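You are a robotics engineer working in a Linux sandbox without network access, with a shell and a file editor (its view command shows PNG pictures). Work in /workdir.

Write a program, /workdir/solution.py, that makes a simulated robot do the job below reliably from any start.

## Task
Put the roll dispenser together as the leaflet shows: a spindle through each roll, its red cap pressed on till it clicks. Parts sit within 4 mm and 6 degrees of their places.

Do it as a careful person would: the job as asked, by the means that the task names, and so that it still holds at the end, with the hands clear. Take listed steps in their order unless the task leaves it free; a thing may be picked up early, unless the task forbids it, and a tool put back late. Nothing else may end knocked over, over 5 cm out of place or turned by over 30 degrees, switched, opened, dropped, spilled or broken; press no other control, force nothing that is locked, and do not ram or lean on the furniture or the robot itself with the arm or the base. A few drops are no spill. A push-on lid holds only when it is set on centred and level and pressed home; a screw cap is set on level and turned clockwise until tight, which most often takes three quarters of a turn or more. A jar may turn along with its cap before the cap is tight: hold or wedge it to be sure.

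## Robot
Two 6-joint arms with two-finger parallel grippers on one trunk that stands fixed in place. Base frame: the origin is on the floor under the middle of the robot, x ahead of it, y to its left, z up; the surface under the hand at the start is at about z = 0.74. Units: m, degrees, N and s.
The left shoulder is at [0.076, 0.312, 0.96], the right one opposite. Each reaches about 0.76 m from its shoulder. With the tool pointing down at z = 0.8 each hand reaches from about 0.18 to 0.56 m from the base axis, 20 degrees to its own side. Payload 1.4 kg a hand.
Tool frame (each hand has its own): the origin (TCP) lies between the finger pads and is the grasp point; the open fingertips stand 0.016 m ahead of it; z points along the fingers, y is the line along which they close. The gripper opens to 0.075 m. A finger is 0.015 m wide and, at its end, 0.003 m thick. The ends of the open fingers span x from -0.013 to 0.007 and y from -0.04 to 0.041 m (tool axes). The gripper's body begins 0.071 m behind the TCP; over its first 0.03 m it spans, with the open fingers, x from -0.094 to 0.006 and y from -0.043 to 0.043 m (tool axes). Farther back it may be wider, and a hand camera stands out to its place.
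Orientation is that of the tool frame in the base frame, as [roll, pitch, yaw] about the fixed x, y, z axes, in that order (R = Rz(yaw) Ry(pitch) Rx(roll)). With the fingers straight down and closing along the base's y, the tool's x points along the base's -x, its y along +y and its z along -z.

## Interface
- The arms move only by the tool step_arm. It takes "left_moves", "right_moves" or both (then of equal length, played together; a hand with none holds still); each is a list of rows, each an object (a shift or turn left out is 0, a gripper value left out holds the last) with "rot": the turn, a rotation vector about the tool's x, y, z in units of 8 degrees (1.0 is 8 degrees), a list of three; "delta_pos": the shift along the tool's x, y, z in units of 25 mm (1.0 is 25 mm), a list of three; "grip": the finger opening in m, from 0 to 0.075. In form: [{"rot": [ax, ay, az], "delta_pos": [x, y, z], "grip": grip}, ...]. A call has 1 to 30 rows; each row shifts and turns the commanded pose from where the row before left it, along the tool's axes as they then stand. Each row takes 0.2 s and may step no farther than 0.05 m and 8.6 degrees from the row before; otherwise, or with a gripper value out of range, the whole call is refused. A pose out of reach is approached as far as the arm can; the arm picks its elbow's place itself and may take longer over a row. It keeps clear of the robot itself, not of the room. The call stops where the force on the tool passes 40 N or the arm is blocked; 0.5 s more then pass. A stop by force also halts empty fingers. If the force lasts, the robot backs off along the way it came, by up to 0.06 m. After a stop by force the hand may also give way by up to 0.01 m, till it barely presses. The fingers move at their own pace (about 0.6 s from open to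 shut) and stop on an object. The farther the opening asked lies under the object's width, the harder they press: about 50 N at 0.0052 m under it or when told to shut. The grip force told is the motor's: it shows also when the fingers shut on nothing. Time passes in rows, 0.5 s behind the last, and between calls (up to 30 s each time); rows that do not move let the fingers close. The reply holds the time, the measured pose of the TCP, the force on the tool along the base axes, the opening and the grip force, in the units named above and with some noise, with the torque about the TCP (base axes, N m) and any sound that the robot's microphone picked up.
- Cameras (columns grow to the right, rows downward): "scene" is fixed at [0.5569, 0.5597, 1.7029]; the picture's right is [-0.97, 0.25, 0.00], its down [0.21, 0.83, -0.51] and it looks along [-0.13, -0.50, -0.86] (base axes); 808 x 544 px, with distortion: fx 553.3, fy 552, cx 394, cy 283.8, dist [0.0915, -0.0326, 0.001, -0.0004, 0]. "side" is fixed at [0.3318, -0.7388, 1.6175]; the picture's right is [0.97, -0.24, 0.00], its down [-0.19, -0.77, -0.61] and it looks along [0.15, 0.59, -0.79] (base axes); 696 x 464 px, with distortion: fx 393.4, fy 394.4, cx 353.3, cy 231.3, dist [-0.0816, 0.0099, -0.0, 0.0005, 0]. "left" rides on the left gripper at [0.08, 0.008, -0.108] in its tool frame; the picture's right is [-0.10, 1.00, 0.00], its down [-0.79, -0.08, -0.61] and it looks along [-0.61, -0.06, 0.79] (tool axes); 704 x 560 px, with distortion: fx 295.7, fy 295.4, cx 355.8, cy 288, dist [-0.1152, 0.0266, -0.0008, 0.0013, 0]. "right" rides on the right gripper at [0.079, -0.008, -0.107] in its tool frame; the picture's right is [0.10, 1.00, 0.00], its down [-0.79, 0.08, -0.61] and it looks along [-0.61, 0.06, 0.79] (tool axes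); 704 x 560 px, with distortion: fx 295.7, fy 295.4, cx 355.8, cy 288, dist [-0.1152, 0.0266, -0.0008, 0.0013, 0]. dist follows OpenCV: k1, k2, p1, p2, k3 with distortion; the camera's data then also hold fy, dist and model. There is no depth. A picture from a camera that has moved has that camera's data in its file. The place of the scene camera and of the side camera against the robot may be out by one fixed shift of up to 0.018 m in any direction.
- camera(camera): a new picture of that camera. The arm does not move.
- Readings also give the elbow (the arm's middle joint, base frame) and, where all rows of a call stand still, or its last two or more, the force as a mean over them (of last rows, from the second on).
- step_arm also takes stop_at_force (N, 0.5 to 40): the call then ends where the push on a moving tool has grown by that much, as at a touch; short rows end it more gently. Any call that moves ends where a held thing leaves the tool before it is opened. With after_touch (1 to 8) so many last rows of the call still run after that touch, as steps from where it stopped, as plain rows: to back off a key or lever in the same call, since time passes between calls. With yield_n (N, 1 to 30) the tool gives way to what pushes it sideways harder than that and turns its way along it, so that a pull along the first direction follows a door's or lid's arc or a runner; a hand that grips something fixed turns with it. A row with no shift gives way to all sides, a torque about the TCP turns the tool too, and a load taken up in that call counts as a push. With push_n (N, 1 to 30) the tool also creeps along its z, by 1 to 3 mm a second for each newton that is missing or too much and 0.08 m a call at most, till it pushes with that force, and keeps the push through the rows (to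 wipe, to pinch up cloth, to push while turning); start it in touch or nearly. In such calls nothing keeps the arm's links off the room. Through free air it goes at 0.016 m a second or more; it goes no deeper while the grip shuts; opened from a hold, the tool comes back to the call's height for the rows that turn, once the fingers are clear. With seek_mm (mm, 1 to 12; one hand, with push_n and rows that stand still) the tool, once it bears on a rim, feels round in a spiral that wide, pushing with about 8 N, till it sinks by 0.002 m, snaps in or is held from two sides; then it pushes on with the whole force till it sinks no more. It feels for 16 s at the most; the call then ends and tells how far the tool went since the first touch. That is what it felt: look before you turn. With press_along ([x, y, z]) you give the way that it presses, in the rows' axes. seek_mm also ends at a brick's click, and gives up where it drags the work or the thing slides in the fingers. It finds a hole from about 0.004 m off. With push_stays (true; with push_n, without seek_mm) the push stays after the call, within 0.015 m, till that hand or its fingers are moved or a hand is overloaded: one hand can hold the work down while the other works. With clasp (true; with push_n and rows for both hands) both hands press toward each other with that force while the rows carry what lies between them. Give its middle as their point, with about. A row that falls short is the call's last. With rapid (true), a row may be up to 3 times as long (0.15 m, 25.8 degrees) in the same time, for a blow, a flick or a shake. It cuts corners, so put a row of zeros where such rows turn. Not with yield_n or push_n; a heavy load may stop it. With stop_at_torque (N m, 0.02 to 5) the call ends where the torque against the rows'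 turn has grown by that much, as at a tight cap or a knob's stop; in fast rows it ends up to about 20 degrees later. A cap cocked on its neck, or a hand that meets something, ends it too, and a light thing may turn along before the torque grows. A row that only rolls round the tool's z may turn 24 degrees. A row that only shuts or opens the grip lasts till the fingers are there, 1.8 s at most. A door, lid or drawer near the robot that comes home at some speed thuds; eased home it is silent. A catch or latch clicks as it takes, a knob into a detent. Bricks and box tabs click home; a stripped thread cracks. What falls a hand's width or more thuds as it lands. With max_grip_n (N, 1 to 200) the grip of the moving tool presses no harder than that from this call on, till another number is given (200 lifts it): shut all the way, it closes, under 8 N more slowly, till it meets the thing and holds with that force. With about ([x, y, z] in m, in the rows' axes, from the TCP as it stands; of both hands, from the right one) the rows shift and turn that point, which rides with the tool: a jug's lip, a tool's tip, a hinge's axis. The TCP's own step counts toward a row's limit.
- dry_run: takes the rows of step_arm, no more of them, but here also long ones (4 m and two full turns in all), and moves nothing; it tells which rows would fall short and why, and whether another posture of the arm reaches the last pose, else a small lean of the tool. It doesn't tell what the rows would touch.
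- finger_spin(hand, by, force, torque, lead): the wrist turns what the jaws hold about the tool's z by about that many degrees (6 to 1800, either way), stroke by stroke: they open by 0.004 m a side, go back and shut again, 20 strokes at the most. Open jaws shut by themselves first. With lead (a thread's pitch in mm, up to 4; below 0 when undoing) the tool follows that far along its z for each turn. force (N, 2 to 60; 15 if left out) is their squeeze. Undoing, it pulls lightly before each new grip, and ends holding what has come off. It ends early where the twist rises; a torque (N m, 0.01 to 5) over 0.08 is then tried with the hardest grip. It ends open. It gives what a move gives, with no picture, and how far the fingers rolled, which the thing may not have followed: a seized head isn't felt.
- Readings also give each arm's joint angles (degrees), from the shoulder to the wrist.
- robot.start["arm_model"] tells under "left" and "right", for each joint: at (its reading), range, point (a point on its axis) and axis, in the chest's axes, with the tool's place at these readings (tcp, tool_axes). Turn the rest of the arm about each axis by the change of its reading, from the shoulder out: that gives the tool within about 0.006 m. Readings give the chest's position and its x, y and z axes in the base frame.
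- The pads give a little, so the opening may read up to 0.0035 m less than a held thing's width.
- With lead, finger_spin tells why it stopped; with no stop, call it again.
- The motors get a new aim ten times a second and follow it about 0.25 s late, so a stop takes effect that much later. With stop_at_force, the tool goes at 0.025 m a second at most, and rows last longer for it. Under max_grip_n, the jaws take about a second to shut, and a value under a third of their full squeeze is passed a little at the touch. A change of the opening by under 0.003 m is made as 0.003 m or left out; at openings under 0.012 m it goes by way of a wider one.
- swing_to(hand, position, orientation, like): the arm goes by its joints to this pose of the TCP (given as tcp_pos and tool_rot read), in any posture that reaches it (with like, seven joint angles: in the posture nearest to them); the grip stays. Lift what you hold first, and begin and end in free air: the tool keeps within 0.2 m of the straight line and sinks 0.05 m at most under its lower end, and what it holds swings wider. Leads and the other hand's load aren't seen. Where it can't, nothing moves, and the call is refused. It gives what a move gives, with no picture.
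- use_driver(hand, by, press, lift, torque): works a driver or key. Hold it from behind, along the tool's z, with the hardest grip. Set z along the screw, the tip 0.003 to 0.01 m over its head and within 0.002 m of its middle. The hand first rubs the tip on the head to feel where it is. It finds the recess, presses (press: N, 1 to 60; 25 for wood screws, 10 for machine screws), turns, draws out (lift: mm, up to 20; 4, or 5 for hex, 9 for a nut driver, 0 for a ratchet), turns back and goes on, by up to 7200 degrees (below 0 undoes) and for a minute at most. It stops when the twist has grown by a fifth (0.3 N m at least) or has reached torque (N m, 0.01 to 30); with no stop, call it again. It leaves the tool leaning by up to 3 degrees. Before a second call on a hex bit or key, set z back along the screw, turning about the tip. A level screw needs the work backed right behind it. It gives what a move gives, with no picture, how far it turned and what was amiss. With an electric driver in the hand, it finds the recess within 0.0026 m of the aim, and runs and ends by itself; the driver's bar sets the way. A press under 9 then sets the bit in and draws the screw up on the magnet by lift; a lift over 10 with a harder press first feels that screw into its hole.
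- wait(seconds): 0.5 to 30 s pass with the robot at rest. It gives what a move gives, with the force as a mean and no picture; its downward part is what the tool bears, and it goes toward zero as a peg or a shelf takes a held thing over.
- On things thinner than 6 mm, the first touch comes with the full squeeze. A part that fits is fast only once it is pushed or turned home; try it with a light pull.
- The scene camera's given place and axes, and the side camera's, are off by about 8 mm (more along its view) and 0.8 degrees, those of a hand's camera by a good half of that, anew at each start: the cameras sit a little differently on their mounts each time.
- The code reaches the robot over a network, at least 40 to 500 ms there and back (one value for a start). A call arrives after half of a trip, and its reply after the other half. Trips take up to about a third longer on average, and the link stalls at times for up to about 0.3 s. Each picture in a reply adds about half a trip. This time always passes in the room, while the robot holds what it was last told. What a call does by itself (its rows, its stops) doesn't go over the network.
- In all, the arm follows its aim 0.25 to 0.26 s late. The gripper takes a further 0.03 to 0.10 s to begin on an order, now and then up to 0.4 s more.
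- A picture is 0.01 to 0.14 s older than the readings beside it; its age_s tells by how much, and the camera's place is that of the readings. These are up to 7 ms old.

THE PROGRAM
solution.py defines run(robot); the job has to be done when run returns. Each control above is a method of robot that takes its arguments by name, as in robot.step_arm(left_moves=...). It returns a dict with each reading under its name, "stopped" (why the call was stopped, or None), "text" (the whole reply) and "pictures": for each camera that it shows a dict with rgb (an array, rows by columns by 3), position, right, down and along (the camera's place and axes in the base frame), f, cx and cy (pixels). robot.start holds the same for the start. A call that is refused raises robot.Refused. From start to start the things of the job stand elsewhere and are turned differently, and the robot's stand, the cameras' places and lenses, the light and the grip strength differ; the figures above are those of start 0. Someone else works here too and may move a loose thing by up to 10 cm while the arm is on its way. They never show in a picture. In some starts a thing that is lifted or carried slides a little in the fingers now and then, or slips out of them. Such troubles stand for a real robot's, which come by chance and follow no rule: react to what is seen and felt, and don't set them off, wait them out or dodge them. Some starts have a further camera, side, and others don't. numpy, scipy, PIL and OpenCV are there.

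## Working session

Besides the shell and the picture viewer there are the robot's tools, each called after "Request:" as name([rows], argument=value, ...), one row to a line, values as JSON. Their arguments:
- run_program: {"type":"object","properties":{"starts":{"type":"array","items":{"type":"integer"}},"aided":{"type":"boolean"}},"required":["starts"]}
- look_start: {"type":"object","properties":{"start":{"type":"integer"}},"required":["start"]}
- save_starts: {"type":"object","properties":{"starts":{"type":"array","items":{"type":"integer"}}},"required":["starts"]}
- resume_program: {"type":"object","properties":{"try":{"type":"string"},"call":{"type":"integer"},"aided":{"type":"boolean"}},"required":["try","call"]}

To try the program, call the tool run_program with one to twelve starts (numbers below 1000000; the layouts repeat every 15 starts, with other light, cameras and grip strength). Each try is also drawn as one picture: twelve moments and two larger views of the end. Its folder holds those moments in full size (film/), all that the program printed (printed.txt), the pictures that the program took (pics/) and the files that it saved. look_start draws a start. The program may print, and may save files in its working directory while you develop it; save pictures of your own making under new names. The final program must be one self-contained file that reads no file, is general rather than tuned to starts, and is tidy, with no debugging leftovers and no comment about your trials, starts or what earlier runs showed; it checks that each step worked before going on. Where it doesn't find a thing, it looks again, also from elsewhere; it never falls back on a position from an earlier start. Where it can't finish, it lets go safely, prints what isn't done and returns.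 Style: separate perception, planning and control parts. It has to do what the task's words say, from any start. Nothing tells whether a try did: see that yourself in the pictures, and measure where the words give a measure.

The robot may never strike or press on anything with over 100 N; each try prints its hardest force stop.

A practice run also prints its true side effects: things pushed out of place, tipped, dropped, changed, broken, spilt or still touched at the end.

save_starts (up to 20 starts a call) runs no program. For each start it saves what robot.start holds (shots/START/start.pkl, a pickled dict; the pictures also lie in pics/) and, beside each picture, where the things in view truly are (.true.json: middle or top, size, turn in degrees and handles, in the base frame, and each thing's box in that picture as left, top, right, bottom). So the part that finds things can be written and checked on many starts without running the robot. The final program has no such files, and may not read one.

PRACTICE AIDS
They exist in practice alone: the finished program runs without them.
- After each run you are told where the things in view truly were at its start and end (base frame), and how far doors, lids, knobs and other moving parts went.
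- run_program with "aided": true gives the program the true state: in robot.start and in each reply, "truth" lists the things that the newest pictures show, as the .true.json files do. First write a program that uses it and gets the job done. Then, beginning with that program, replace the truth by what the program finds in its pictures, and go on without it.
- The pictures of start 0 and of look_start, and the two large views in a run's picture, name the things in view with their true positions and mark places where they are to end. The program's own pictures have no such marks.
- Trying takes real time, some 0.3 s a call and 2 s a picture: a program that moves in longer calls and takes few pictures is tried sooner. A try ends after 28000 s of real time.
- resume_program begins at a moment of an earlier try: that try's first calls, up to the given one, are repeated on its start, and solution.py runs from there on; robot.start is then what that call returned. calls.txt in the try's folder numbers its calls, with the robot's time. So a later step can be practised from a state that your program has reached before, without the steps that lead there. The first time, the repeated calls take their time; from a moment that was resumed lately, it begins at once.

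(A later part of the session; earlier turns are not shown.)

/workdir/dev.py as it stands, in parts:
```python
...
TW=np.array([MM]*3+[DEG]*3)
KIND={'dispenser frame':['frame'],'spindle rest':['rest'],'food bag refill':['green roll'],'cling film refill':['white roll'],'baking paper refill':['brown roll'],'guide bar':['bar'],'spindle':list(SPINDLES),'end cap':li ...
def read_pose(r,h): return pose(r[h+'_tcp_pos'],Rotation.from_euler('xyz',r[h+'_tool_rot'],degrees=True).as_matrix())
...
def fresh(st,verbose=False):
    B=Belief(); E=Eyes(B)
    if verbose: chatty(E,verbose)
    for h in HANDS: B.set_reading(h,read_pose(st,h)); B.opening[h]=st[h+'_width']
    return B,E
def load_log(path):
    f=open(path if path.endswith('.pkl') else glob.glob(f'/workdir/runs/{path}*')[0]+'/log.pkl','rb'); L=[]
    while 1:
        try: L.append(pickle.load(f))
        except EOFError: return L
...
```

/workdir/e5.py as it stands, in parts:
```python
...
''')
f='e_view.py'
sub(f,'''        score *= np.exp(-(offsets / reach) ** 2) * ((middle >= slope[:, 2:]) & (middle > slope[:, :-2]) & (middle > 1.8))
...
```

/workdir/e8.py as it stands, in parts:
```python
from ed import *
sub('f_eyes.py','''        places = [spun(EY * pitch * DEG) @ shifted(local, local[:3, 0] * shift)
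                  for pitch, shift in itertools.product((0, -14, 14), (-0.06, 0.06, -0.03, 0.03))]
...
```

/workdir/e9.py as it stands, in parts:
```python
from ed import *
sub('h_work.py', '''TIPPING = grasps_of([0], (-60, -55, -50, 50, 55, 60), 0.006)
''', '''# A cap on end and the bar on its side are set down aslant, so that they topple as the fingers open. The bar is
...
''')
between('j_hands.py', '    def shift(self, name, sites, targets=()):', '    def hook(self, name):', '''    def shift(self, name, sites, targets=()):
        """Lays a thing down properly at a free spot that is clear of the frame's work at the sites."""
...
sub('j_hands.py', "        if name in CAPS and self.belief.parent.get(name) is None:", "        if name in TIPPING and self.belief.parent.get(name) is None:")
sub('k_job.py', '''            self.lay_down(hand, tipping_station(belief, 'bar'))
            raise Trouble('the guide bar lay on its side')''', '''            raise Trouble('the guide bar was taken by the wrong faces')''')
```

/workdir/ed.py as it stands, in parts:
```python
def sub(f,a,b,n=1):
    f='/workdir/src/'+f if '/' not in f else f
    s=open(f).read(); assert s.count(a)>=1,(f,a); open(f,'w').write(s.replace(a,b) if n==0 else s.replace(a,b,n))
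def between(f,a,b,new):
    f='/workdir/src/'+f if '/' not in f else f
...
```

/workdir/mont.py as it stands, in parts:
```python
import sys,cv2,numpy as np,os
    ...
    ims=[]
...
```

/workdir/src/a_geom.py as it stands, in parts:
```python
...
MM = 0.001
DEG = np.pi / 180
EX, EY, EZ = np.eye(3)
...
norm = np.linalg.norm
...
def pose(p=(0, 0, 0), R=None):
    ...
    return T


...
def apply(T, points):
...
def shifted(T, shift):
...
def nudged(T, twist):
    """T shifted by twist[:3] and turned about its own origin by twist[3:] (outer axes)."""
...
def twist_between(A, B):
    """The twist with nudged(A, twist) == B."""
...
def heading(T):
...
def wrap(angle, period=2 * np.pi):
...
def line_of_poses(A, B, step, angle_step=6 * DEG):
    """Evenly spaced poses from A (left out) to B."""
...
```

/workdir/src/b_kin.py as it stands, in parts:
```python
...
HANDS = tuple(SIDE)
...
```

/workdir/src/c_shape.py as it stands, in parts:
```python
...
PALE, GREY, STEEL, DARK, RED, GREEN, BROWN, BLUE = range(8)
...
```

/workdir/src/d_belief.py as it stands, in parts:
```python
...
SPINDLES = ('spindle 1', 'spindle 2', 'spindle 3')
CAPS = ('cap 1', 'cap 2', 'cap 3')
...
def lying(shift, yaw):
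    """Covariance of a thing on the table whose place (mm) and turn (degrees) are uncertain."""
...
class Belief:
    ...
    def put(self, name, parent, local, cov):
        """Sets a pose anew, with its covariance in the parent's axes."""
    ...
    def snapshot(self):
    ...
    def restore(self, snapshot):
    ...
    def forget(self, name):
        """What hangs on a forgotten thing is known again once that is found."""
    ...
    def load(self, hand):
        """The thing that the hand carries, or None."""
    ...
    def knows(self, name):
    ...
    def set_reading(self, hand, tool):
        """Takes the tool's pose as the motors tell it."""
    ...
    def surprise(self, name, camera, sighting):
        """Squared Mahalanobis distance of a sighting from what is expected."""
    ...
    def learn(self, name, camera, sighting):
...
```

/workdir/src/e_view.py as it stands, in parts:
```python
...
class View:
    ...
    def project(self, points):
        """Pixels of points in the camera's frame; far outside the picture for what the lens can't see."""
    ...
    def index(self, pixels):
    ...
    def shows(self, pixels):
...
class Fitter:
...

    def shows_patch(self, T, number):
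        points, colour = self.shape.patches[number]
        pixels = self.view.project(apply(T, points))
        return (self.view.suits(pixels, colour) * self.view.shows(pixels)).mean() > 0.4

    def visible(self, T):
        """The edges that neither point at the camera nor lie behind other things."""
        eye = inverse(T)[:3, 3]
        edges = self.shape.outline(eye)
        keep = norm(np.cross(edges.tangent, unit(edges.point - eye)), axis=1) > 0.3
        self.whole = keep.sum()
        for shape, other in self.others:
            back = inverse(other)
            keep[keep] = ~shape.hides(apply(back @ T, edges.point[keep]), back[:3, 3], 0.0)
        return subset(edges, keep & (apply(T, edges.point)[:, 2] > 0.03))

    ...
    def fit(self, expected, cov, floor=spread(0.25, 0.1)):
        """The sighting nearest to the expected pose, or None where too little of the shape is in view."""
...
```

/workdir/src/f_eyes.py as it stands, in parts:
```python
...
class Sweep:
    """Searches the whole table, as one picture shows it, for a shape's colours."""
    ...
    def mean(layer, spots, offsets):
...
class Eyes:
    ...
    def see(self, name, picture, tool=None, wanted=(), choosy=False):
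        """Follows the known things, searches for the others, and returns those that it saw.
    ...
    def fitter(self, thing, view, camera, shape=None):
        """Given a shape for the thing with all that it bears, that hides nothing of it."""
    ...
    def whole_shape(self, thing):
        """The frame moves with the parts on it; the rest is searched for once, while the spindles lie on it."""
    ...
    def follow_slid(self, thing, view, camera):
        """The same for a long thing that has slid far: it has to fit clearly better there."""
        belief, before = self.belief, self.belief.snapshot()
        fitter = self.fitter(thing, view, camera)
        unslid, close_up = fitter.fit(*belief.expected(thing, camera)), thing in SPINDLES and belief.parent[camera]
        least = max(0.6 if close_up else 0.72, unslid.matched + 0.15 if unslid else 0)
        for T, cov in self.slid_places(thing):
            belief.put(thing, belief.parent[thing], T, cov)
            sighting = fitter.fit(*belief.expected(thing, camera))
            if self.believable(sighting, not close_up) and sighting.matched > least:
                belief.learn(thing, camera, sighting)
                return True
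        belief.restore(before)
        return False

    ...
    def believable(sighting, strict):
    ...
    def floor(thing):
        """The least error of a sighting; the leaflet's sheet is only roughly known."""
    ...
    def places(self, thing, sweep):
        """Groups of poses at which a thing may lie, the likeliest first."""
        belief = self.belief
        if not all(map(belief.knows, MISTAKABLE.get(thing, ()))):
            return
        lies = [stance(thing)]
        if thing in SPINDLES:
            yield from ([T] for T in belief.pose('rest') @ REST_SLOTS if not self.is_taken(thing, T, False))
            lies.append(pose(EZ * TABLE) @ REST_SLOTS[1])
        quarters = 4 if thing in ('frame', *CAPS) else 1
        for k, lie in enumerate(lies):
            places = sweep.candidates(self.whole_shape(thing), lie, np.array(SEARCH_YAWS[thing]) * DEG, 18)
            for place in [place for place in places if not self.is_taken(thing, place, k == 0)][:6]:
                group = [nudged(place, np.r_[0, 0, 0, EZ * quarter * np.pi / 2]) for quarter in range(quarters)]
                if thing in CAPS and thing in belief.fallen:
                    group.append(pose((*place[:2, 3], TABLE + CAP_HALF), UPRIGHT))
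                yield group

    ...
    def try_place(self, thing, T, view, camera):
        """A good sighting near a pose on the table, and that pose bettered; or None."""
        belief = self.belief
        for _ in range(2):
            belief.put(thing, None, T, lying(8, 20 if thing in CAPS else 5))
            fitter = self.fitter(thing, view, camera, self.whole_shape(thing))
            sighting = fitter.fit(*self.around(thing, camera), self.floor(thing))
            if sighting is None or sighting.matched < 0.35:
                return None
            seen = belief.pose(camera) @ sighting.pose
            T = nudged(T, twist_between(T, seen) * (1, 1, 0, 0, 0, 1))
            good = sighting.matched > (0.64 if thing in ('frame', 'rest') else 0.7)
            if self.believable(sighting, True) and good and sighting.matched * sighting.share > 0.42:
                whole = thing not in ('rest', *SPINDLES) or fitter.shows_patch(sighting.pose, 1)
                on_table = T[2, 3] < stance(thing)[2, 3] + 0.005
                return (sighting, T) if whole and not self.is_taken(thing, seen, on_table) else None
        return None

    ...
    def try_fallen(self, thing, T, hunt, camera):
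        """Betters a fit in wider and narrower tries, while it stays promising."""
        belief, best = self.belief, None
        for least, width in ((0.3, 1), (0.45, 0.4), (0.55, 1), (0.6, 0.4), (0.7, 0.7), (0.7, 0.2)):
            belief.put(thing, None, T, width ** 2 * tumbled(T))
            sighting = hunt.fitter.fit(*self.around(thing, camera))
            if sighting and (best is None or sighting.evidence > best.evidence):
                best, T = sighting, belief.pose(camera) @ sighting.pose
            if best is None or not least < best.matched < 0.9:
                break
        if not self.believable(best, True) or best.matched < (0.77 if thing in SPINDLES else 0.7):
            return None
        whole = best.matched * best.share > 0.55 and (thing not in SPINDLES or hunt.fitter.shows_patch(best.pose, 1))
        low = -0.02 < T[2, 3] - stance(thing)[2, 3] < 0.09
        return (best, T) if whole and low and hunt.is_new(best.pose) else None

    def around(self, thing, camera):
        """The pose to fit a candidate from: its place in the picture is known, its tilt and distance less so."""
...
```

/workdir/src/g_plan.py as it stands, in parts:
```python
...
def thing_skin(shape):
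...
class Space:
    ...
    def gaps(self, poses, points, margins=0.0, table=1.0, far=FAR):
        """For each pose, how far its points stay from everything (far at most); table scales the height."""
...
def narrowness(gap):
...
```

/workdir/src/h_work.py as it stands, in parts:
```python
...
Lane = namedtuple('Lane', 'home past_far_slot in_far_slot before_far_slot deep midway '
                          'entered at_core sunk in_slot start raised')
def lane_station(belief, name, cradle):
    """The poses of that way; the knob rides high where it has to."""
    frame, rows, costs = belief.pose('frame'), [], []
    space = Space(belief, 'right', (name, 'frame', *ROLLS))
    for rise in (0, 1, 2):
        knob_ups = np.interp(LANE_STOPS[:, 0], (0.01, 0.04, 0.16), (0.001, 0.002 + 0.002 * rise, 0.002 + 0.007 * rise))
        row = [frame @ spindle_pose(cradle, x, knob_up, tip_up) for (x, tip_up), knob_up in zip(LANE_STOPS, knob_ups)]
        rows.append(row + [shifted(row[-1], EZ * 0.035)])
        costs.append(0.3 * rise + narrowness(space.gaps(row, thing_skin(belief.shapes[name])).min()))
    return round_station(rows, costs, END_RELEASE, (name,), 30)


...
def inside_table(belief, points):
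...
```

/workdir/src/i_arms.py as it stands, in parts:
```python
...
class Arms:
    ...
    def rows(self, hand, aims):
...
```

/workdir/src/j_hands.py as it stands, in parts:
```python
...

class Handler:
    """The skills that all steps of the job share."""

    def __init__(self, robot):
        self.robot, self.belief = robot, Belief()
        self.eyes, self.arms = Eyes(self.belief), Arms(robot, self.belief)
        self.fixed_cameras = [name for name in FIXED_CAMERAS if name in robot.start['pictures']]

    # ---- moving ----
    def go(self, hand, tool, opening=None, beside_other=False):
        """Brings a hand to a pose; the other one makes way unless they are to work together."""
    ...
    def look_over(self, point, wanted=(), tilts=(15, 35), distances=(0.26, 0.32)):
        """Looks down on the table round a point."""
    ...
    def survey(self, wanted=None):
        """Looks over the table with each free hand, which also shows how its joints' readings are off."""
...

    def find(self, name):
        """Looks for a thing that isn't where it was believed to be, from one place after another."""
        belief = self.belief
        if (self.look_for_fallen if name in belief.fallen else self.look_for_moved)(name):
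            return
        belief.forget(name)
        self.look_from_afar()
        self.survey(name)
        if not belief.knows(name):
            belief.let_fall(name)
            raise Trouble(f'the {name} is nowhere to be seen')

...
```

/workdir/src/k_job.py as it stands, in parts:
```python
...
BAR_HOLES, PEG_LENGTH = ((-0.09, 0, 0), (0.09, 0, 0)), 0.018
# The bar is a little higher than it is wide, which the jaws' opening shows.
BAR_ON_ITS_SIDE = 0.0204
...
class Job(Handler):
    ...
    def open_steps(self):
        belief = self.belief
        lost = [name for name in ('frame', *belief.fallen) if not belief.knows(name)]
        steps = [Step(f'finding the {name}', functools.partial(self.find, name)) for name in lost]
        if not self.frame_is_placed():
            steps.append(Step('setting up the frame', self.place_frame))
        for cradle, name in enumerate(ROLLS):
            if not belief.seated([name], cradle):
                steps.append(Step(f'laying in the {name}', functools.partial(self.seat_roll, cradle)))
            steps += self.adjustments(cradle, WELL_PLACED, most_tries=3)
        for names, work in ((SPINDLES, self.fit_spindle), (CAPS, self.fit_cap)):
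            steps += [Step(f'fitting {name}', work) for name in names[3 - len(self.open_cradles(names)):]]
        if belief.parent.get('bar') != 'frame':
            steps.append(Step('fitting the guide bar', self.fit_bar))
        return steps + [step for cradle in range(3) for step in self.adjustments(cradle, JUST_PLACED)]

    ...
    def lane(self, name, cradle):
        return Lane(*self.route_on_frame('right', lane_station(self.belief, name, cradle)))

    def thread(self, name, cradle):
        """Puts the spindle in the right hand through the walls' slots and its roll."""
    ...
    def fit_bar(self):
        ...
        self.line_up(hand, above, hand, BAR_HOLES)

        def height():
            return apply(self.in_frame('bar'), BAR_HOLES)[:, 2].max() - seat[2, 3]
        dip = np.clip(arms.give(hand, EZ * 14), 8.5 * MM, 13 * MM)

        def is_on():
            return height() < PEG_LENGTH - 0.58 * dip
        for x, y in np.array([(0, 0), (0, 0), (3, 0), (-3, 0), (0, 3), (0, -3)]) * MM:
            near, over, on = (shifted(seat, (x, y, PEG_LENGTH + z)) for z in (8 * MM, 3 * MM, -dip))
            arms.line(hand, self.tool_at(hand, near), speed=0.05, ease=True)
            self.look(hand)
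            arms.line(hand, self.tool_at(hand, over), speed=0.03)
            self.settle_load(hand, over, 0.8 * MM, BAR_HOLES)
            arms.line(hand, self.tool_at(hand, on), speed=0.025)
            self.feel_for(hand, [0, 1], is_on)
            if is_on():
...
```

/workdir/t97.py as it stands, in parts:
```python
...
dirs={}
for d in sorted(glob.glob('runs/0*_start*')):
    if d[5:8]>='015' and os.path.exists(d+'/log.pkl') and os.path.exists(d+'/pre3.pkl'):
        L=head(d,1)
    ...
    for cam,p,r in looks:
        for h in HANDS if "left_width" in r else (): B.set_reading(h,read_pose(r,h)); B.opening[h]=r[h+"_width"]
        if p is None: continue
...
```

```bash
cd /workdir && cat > e1.py <<'E'
from ed import *
sub('h_work.py','"""The poses of that way; the knob rides high where it has to."""','"""The poses of that way, followed by some in between; the knob rides high where it has to."""')
sub('h_work.py','''        rows.append(row + [shifted(row[-1], EZ * 0.035)])
        costs.append(0.3 * rise + narrowness(space.gaps(row, thing_skin(belief.shapes[name])).min()))
''','''        between = [T for pair in zip(row, row[1:]) for T in line_of_poses(*pair, 0.016)[:-1]]
        rows.append([*row, shifted(row[-1], EZ * 0.035), *between])
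        costs.append(0.3 * rise + narrowness(space.gaps(rows[-1], thing_skin(belief.shapes[name])).min()))
''')
sub('k_job.py',"lane_station(self.belief, name, cradle)))\n\n    def thread","lane_station(self.belief, name, cradle))[:len(Lane._fields)])\n\n    def thread")
sub('k_job.py',"for name in ('frame', *belief.fallen) if","for name in ('frame', 'rest', *belief.fallen) if")
sub('k_job.py',"for x, y in np.array([(0, 0), (0, 0), (3, 0), (-3, 0), (0, 3), (0, -3)]) * MM:","for x, y in BAR_AIMS:")
sub('k_job.py',"# The bar is a little higher","BAR_AIMS = np.array([(0, 0), (0, 0), (2, 0), (-2, 0), (1, 1.8), (-1, -1.8), (-1, 1.8), (1, -1.8)]) * MM\n# The bar is a little higher")
between('e_view.py','    def shows_patch','    def visible','''    def shows_knobs(self, T, gleaming=False):
        """Whether the shape's second patch, on the spindles' knobs, is dark or at least hides the table."""
        pixels = self.view.project(apply(T, self.shape.patches[1][0]))
        suits = 1 - self.view.suits(pixels, BLUE) if gleaming else self.view.suits(pixels, DARK)
        return (suits * self.view.shows(pixels)).mean() > (0.6 if gleaming else 0.4)

''')
sub('f_eyes.py',"fitter.shows_patch(sighting.pose, 1)","fitter.shows_knobs(sighting.pose, thing == 'rest')")
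sub('f_eyes.py',"hunt.fitter.shows_patch(best.pose, 1)","hunt.fitter.shows_knobs(best.pose)")
sub('f_eyes.py',"quarters = 4 if thing in ('frame', *CAPS) else 1","quarters = (0, 1, 2, 3) if thing in ('frame', *CAPS) else (0, 2) if thing == 'rest' else (0,)")
sub('f_eyes.py',"for quarter in range(quarters)]","for quarter in quarters]")
sub('f_eyes.py','''            if self.believable(sighting, not close_up) and sighting.matched > least:
                belief.learn(thing, camera, sighting)
                return True
''','''            if self.believable(sighting, not close_up) and sighting.matched > least:
                if thing not in SPINDLES or belief.surprise(thing, camera, sighting) < 40:
                    belief.learn(thing, camera, sighting)
                    return True
''')
sub('j_hands.py','''        self.survey(name)
        if not belief.knows(name):
''','''        self.survey(name)
        self.comb(name)
        if not belief.knows(name):
''')
sub('j_hands.py','''    def find(self, name):''','''    def comb(self, name):
        """Looks over one part of the table after another till it sees the thing, each time at another slant."""
        belief = self.belief
        for point in COMB_POINTS[inside_table(belief, COMB_POINTS) > 0]:
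            if not belief.knows(name):
                self.look_over(point, [name], [next(self.comb_tilts)])

    def find(self, name):''')
sub('j_hands.py','''

class Handler:''','''COMB_POINTS = np.array([(x, y) for y in (-0.52, -0.3, -0.1, 0.1, 0.3, 0.52) for x in (0.34, 0.52)])


class Handler:''')
sub('j_hands.py',"if name in robot.start['pictures']]\n","if name in robot.start['pictures']]\n        self.comb_tilts = itertools.cycle((20, 40, 10, 30, 48))\n")
E
python3 e1.py && sed -n 1,12p src/j_hands.py && grep -n "shows_patch" src/*.py *.py | head; cat fall.sh; (python3 t97.py 0 2 rest > v/r0.txt 2>&1 & python3 t97.py 1 2 rest > v/r1.txt 2>&1; wait); cat v/r0.txt v/r1.txt
```

```text
# ======================================================================================
# Control: looking, taking and laying down
# ======================================================================================
PARKING = {hand: pose((0.27, 0.42 * SIDE[hand], 0.97), TOOL_DOWN) for hand in HANDS}
SURVEY = [(hand, pose((x, y * SIDE[hand], z), tool_turn(*np.multiply(angles, (SIDE[hand], 1, SIDE[hand])) * DEG)))
          for hand in ('right', 'left')
          for x, y, z, *angles in ((0.36, 0.36, 0.95, 0, 10, 0), (0.40, 0.12, 0.93, -25, 20, 50))]
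COMB_POINTS = np.array([(x, y) for y in (-0.52, -0.3, -0.1, 0.1, 0.3, 0.52) for x in (0.34, 0.52)])


class Handler:
    """The skills that all steps of the job share."""
e1.py:13:between('e_view.py','    def shows_patch','    def visible','''    def shows_knobs(self, T, gleaming=False):
e1.py:20:sub('f_eyes.py',"fitter.shows_patch(sighting.pose, 1)","fitter.shows_knobs(sighting.pose, thing == 'rest')")
e1.py:21:sub('f_eyes.py',"hunt.fitter.shows_patch(best.pose, 1)","hunt.fitter.shows_knobs(best.pose)")
e3.py:85:        whole = thing not in SPINDLES or hunt.fitter.shows_patch(sighting.pose, 1)
e5.py:75:                whole = thing not in ('rest', *SPINDLES) or fitter.shows_patch(sighting.pose, 1)
solution.py:834:    def shows_patch(self, T, number):
solution.py:1386:                whole = thing not in ('rest', *SPINDLES) or fitter.shows_patch(sighting.pose, 1)
solution.py:1429:        whole = best.matched * best.share > 0.55 and (thing not in SPINDLES or hunt.fitter.shows_patch(best.pose, 1))
#!/bin/bash
# usage: fall.sh [jitter]
j=${1:-0}
(python3 fake.py 0 0.$j 2.$j 4.$j 6.$j 8.$j 10.$j 12.$j > f0.txt 2>&1 ) & python3 fake.py 0 1.$j 3.$j 5.$j 7.$j 9.$j 11.$j 13.$j 14.$j > f1.txt 2>&1; wait; grep -hv "put together" f0.txt f1.txt | cut -c1-330 | uniq -c
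31 rest SDLRS.R...S. 7  
140 rest SD.RSDR...SD 8  
146 rest SD..SDRR..SD 8  
149 rest S..RSDRR..SD 8  
151 rest S...S.R...S. 4  
153 rest .D.R..RRR.. 5  
155 rest SD.RSDR.... 6  
158 rest S.LRS.RR... 6  
160 rest .D.R.DRR... 5  
164 rest SD.RSDRR..SD 9  
166 rest S..RS.R...S. 5  
168 rest SD.RS.RRR.. 7  
170 rest S..RS.R...S. 5  
172 rest SD.R.DRRR..! 7  
174 rest S.LRS.R..LS. 7  
176 rest SD.RSDRR..SD 9  
138 rest S..RS.RRR.. 6  
142 rest SDLRSDRR..SD 10  
147 rest .DLR!DR.... 5  
150 rest SD.RSDRR..SD 9  
152 rest SD.RS.RR..S. 7  
154 rest S..RS.R...SD 6  
156 rest .DLR.DRR.L.D 8  
159 rest .DL..DR..L.D 6  
163 rest SD!RSDR...SD 8  
165 rest .D.R.DR....D 5  
167 rest SD.RSDRR..SD 9  
169 rest SDL.!DR!..!D 6  
171 rest ....!.!...!. 0  
173 rest S..RS.RR!.S. 6  
175 rest .DLR.DRR...D 7  
```

```bash
cd /workdir && cat > t101.py <<'E'
# all rest sightings in the first looks with their features, right or wrong: t101.py part nparts [starts]
from dev import *
part,parts=int(sys.argv[1]),int(sys.argv[2])
def head(d,n):
    f=open(d+'/log.pkl','rb'); L=[]
    try:
        for _ in range(n): L.append(pickle.load(f))
    except EOFError: pass
    return L
dirs={}
for d in sorted(glob.glob('runs/0*_start*')):
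    if d[5:8]>='015' and os.path.exists(d+'/log.pkl') and os.path.exists(d+'/pre3.pkl'):
        L=head(d,1)
        if L[0][2]['time']<1 and 'truth' in L[0][2]: dirs[d.split('start')[1]]=d
if len(sys.argv)>3: dirs={k:v for k,v in dirs.items() if k in sys.argv[3].split(',')}
last=[]; init=Sweep.__init__
def rec(self,*a): init(self,*a); last[:]=[self]
Sweep.__init__=rec
out=[]
for s,d in list(dirs.items())[part::parts]:
    L=head(d,17); st=L[0][2]; B,E=fresh(st); TR=[t for t in st.get('truth',[]) if 'centre' in t]
    tr=[t for t in TR if t['name']=='spindle rest'][0]
    looks=[(c,st['pictures'][c],st) for c in ('scene','side','left','right') if c in st['pictures']]
    looks+=[(kw.get('camera'),r['pictures'][kw['camera']] if n=='camera' else None,r) for n,kw,r in L[1:]]
    k=-1
    for cam,p,r in looks:
        for h in HANDS if "left_width" in r else (): B.set_reading(h,read_pose(r,h)); B.opening[h]=r[h+"_width"]
        if p is None: continue
        k+=1; last[:]=[]; E.see(cam,p,read_pose(r,cam) if cam in HANDS and "left_width" in r else None)
        if not last: continue
        snap=B.snapshot(); votes=dict(B.mouth_votes); view=last[0].view; camera='camera '+cam
        for n in ['rest',*SPINDLES,'bar']: B.forget(n)
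        for g,group in enumerate(E.places('rest',last[0])):
            for T in group:
                for it in range(2):
                    B.put('rest',None,T,lying(8,5)); F=E.fitter('rest',view,camera,E.whole_shape('rest')); si=F.fit(*E.around('rest',camera),E.floor('rest'))
                    if si is None or si.matched<.35: break
                    seen=B.pose(camera)@si.pose; T=nudged(T,twist_between(T,seen)*(1,1,0,0,0,1))
                    if si.matched>.5:
                        px=view.project(apply(si.pose,F.shape.patches[1][0])); sh=view.shows(px); px2=view.project(apply(si.pose,F.shape.patches[1][0]*(-1,1,1)))
                        e=norm(seen[:2,3]-tr['centre'][:2])/MM; a=wrap(heading(seen)/DEG-tr['yaw'],360)
                        light=np.log(cv2.GaussianBlur(p['rgb'].astype(np.float32),(0,0),1)+4).mean(2)-view.table_tone[2]
                        out.append(dict(s=s,k=k,cam=cam,g=g,it=it,e=e,a=a,m=si.matched,c=si.coloured,share=si.share,ends=si.ends,n=si.count,ev=si.evidence,bel=E.believable(si,True),
                            dark=(view.suits(px,DARK)*sh).mean(),nb=((1-view.suits(px,BLUE))*sh).mean(),sh=sh.mean(),light=light[view.index(px)],light2=light[view.index(px2)],cols=view.colours[(slice(None),*view.index(px))].mean(1)))
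        B.restore(snap); B.mouth_votes=votes
pickle.dump(out,open(f'v/rest{part}.pkl','wb'))
E
time (python3 t101.py 0 2 & python3 t101.py 1 2; wait); python3 - <<'E'
import pickle,numpy as np
np.set_printoptions(precision=1,suppress=True,linewidth=200)
R=sum((pickle.load(open(f'/workdir/v/rest{k}.pkl','rb')) for k in (0,1)),[])
def show(r): print(r['s'],r['k'],r['cam'],r['g'],r['it'],'e%.0f a%.0f m%.2f c%.2f sh%.2f ends%.2f ev%.0f dark%.2f nb%.2f'%tuple(r[k] for k in 'e a m c share ends ev dark nb'.split()),r['light'],r['cols'])
ok=[r for r in R if r['bel'] and r['m']*r['share']>.42]
right=[r for r in ok if r['e']<22 and abs(r['a'])<6]; wrong=[r for r in ok if not(r['e']<22 and abs(r['a'])<6)]
print(len(right),len(wrong)); print('WRONG')
for r in wrong:
    if r['nb']>.6 or r['dark']>.4: show(r)
print('RIGHT not dark')
for r in right:
    if r['dark']<=.4: show(r)
print(np.percentile([r['m'] for r in wrong],[50,90,100]),np.percentile([r['m'] for r in right],[0,10,50,90]))
E
```

```text
Still running in the background as job /tmp/bash_jobs.1000/78e3823c489a (pid 4748).
```

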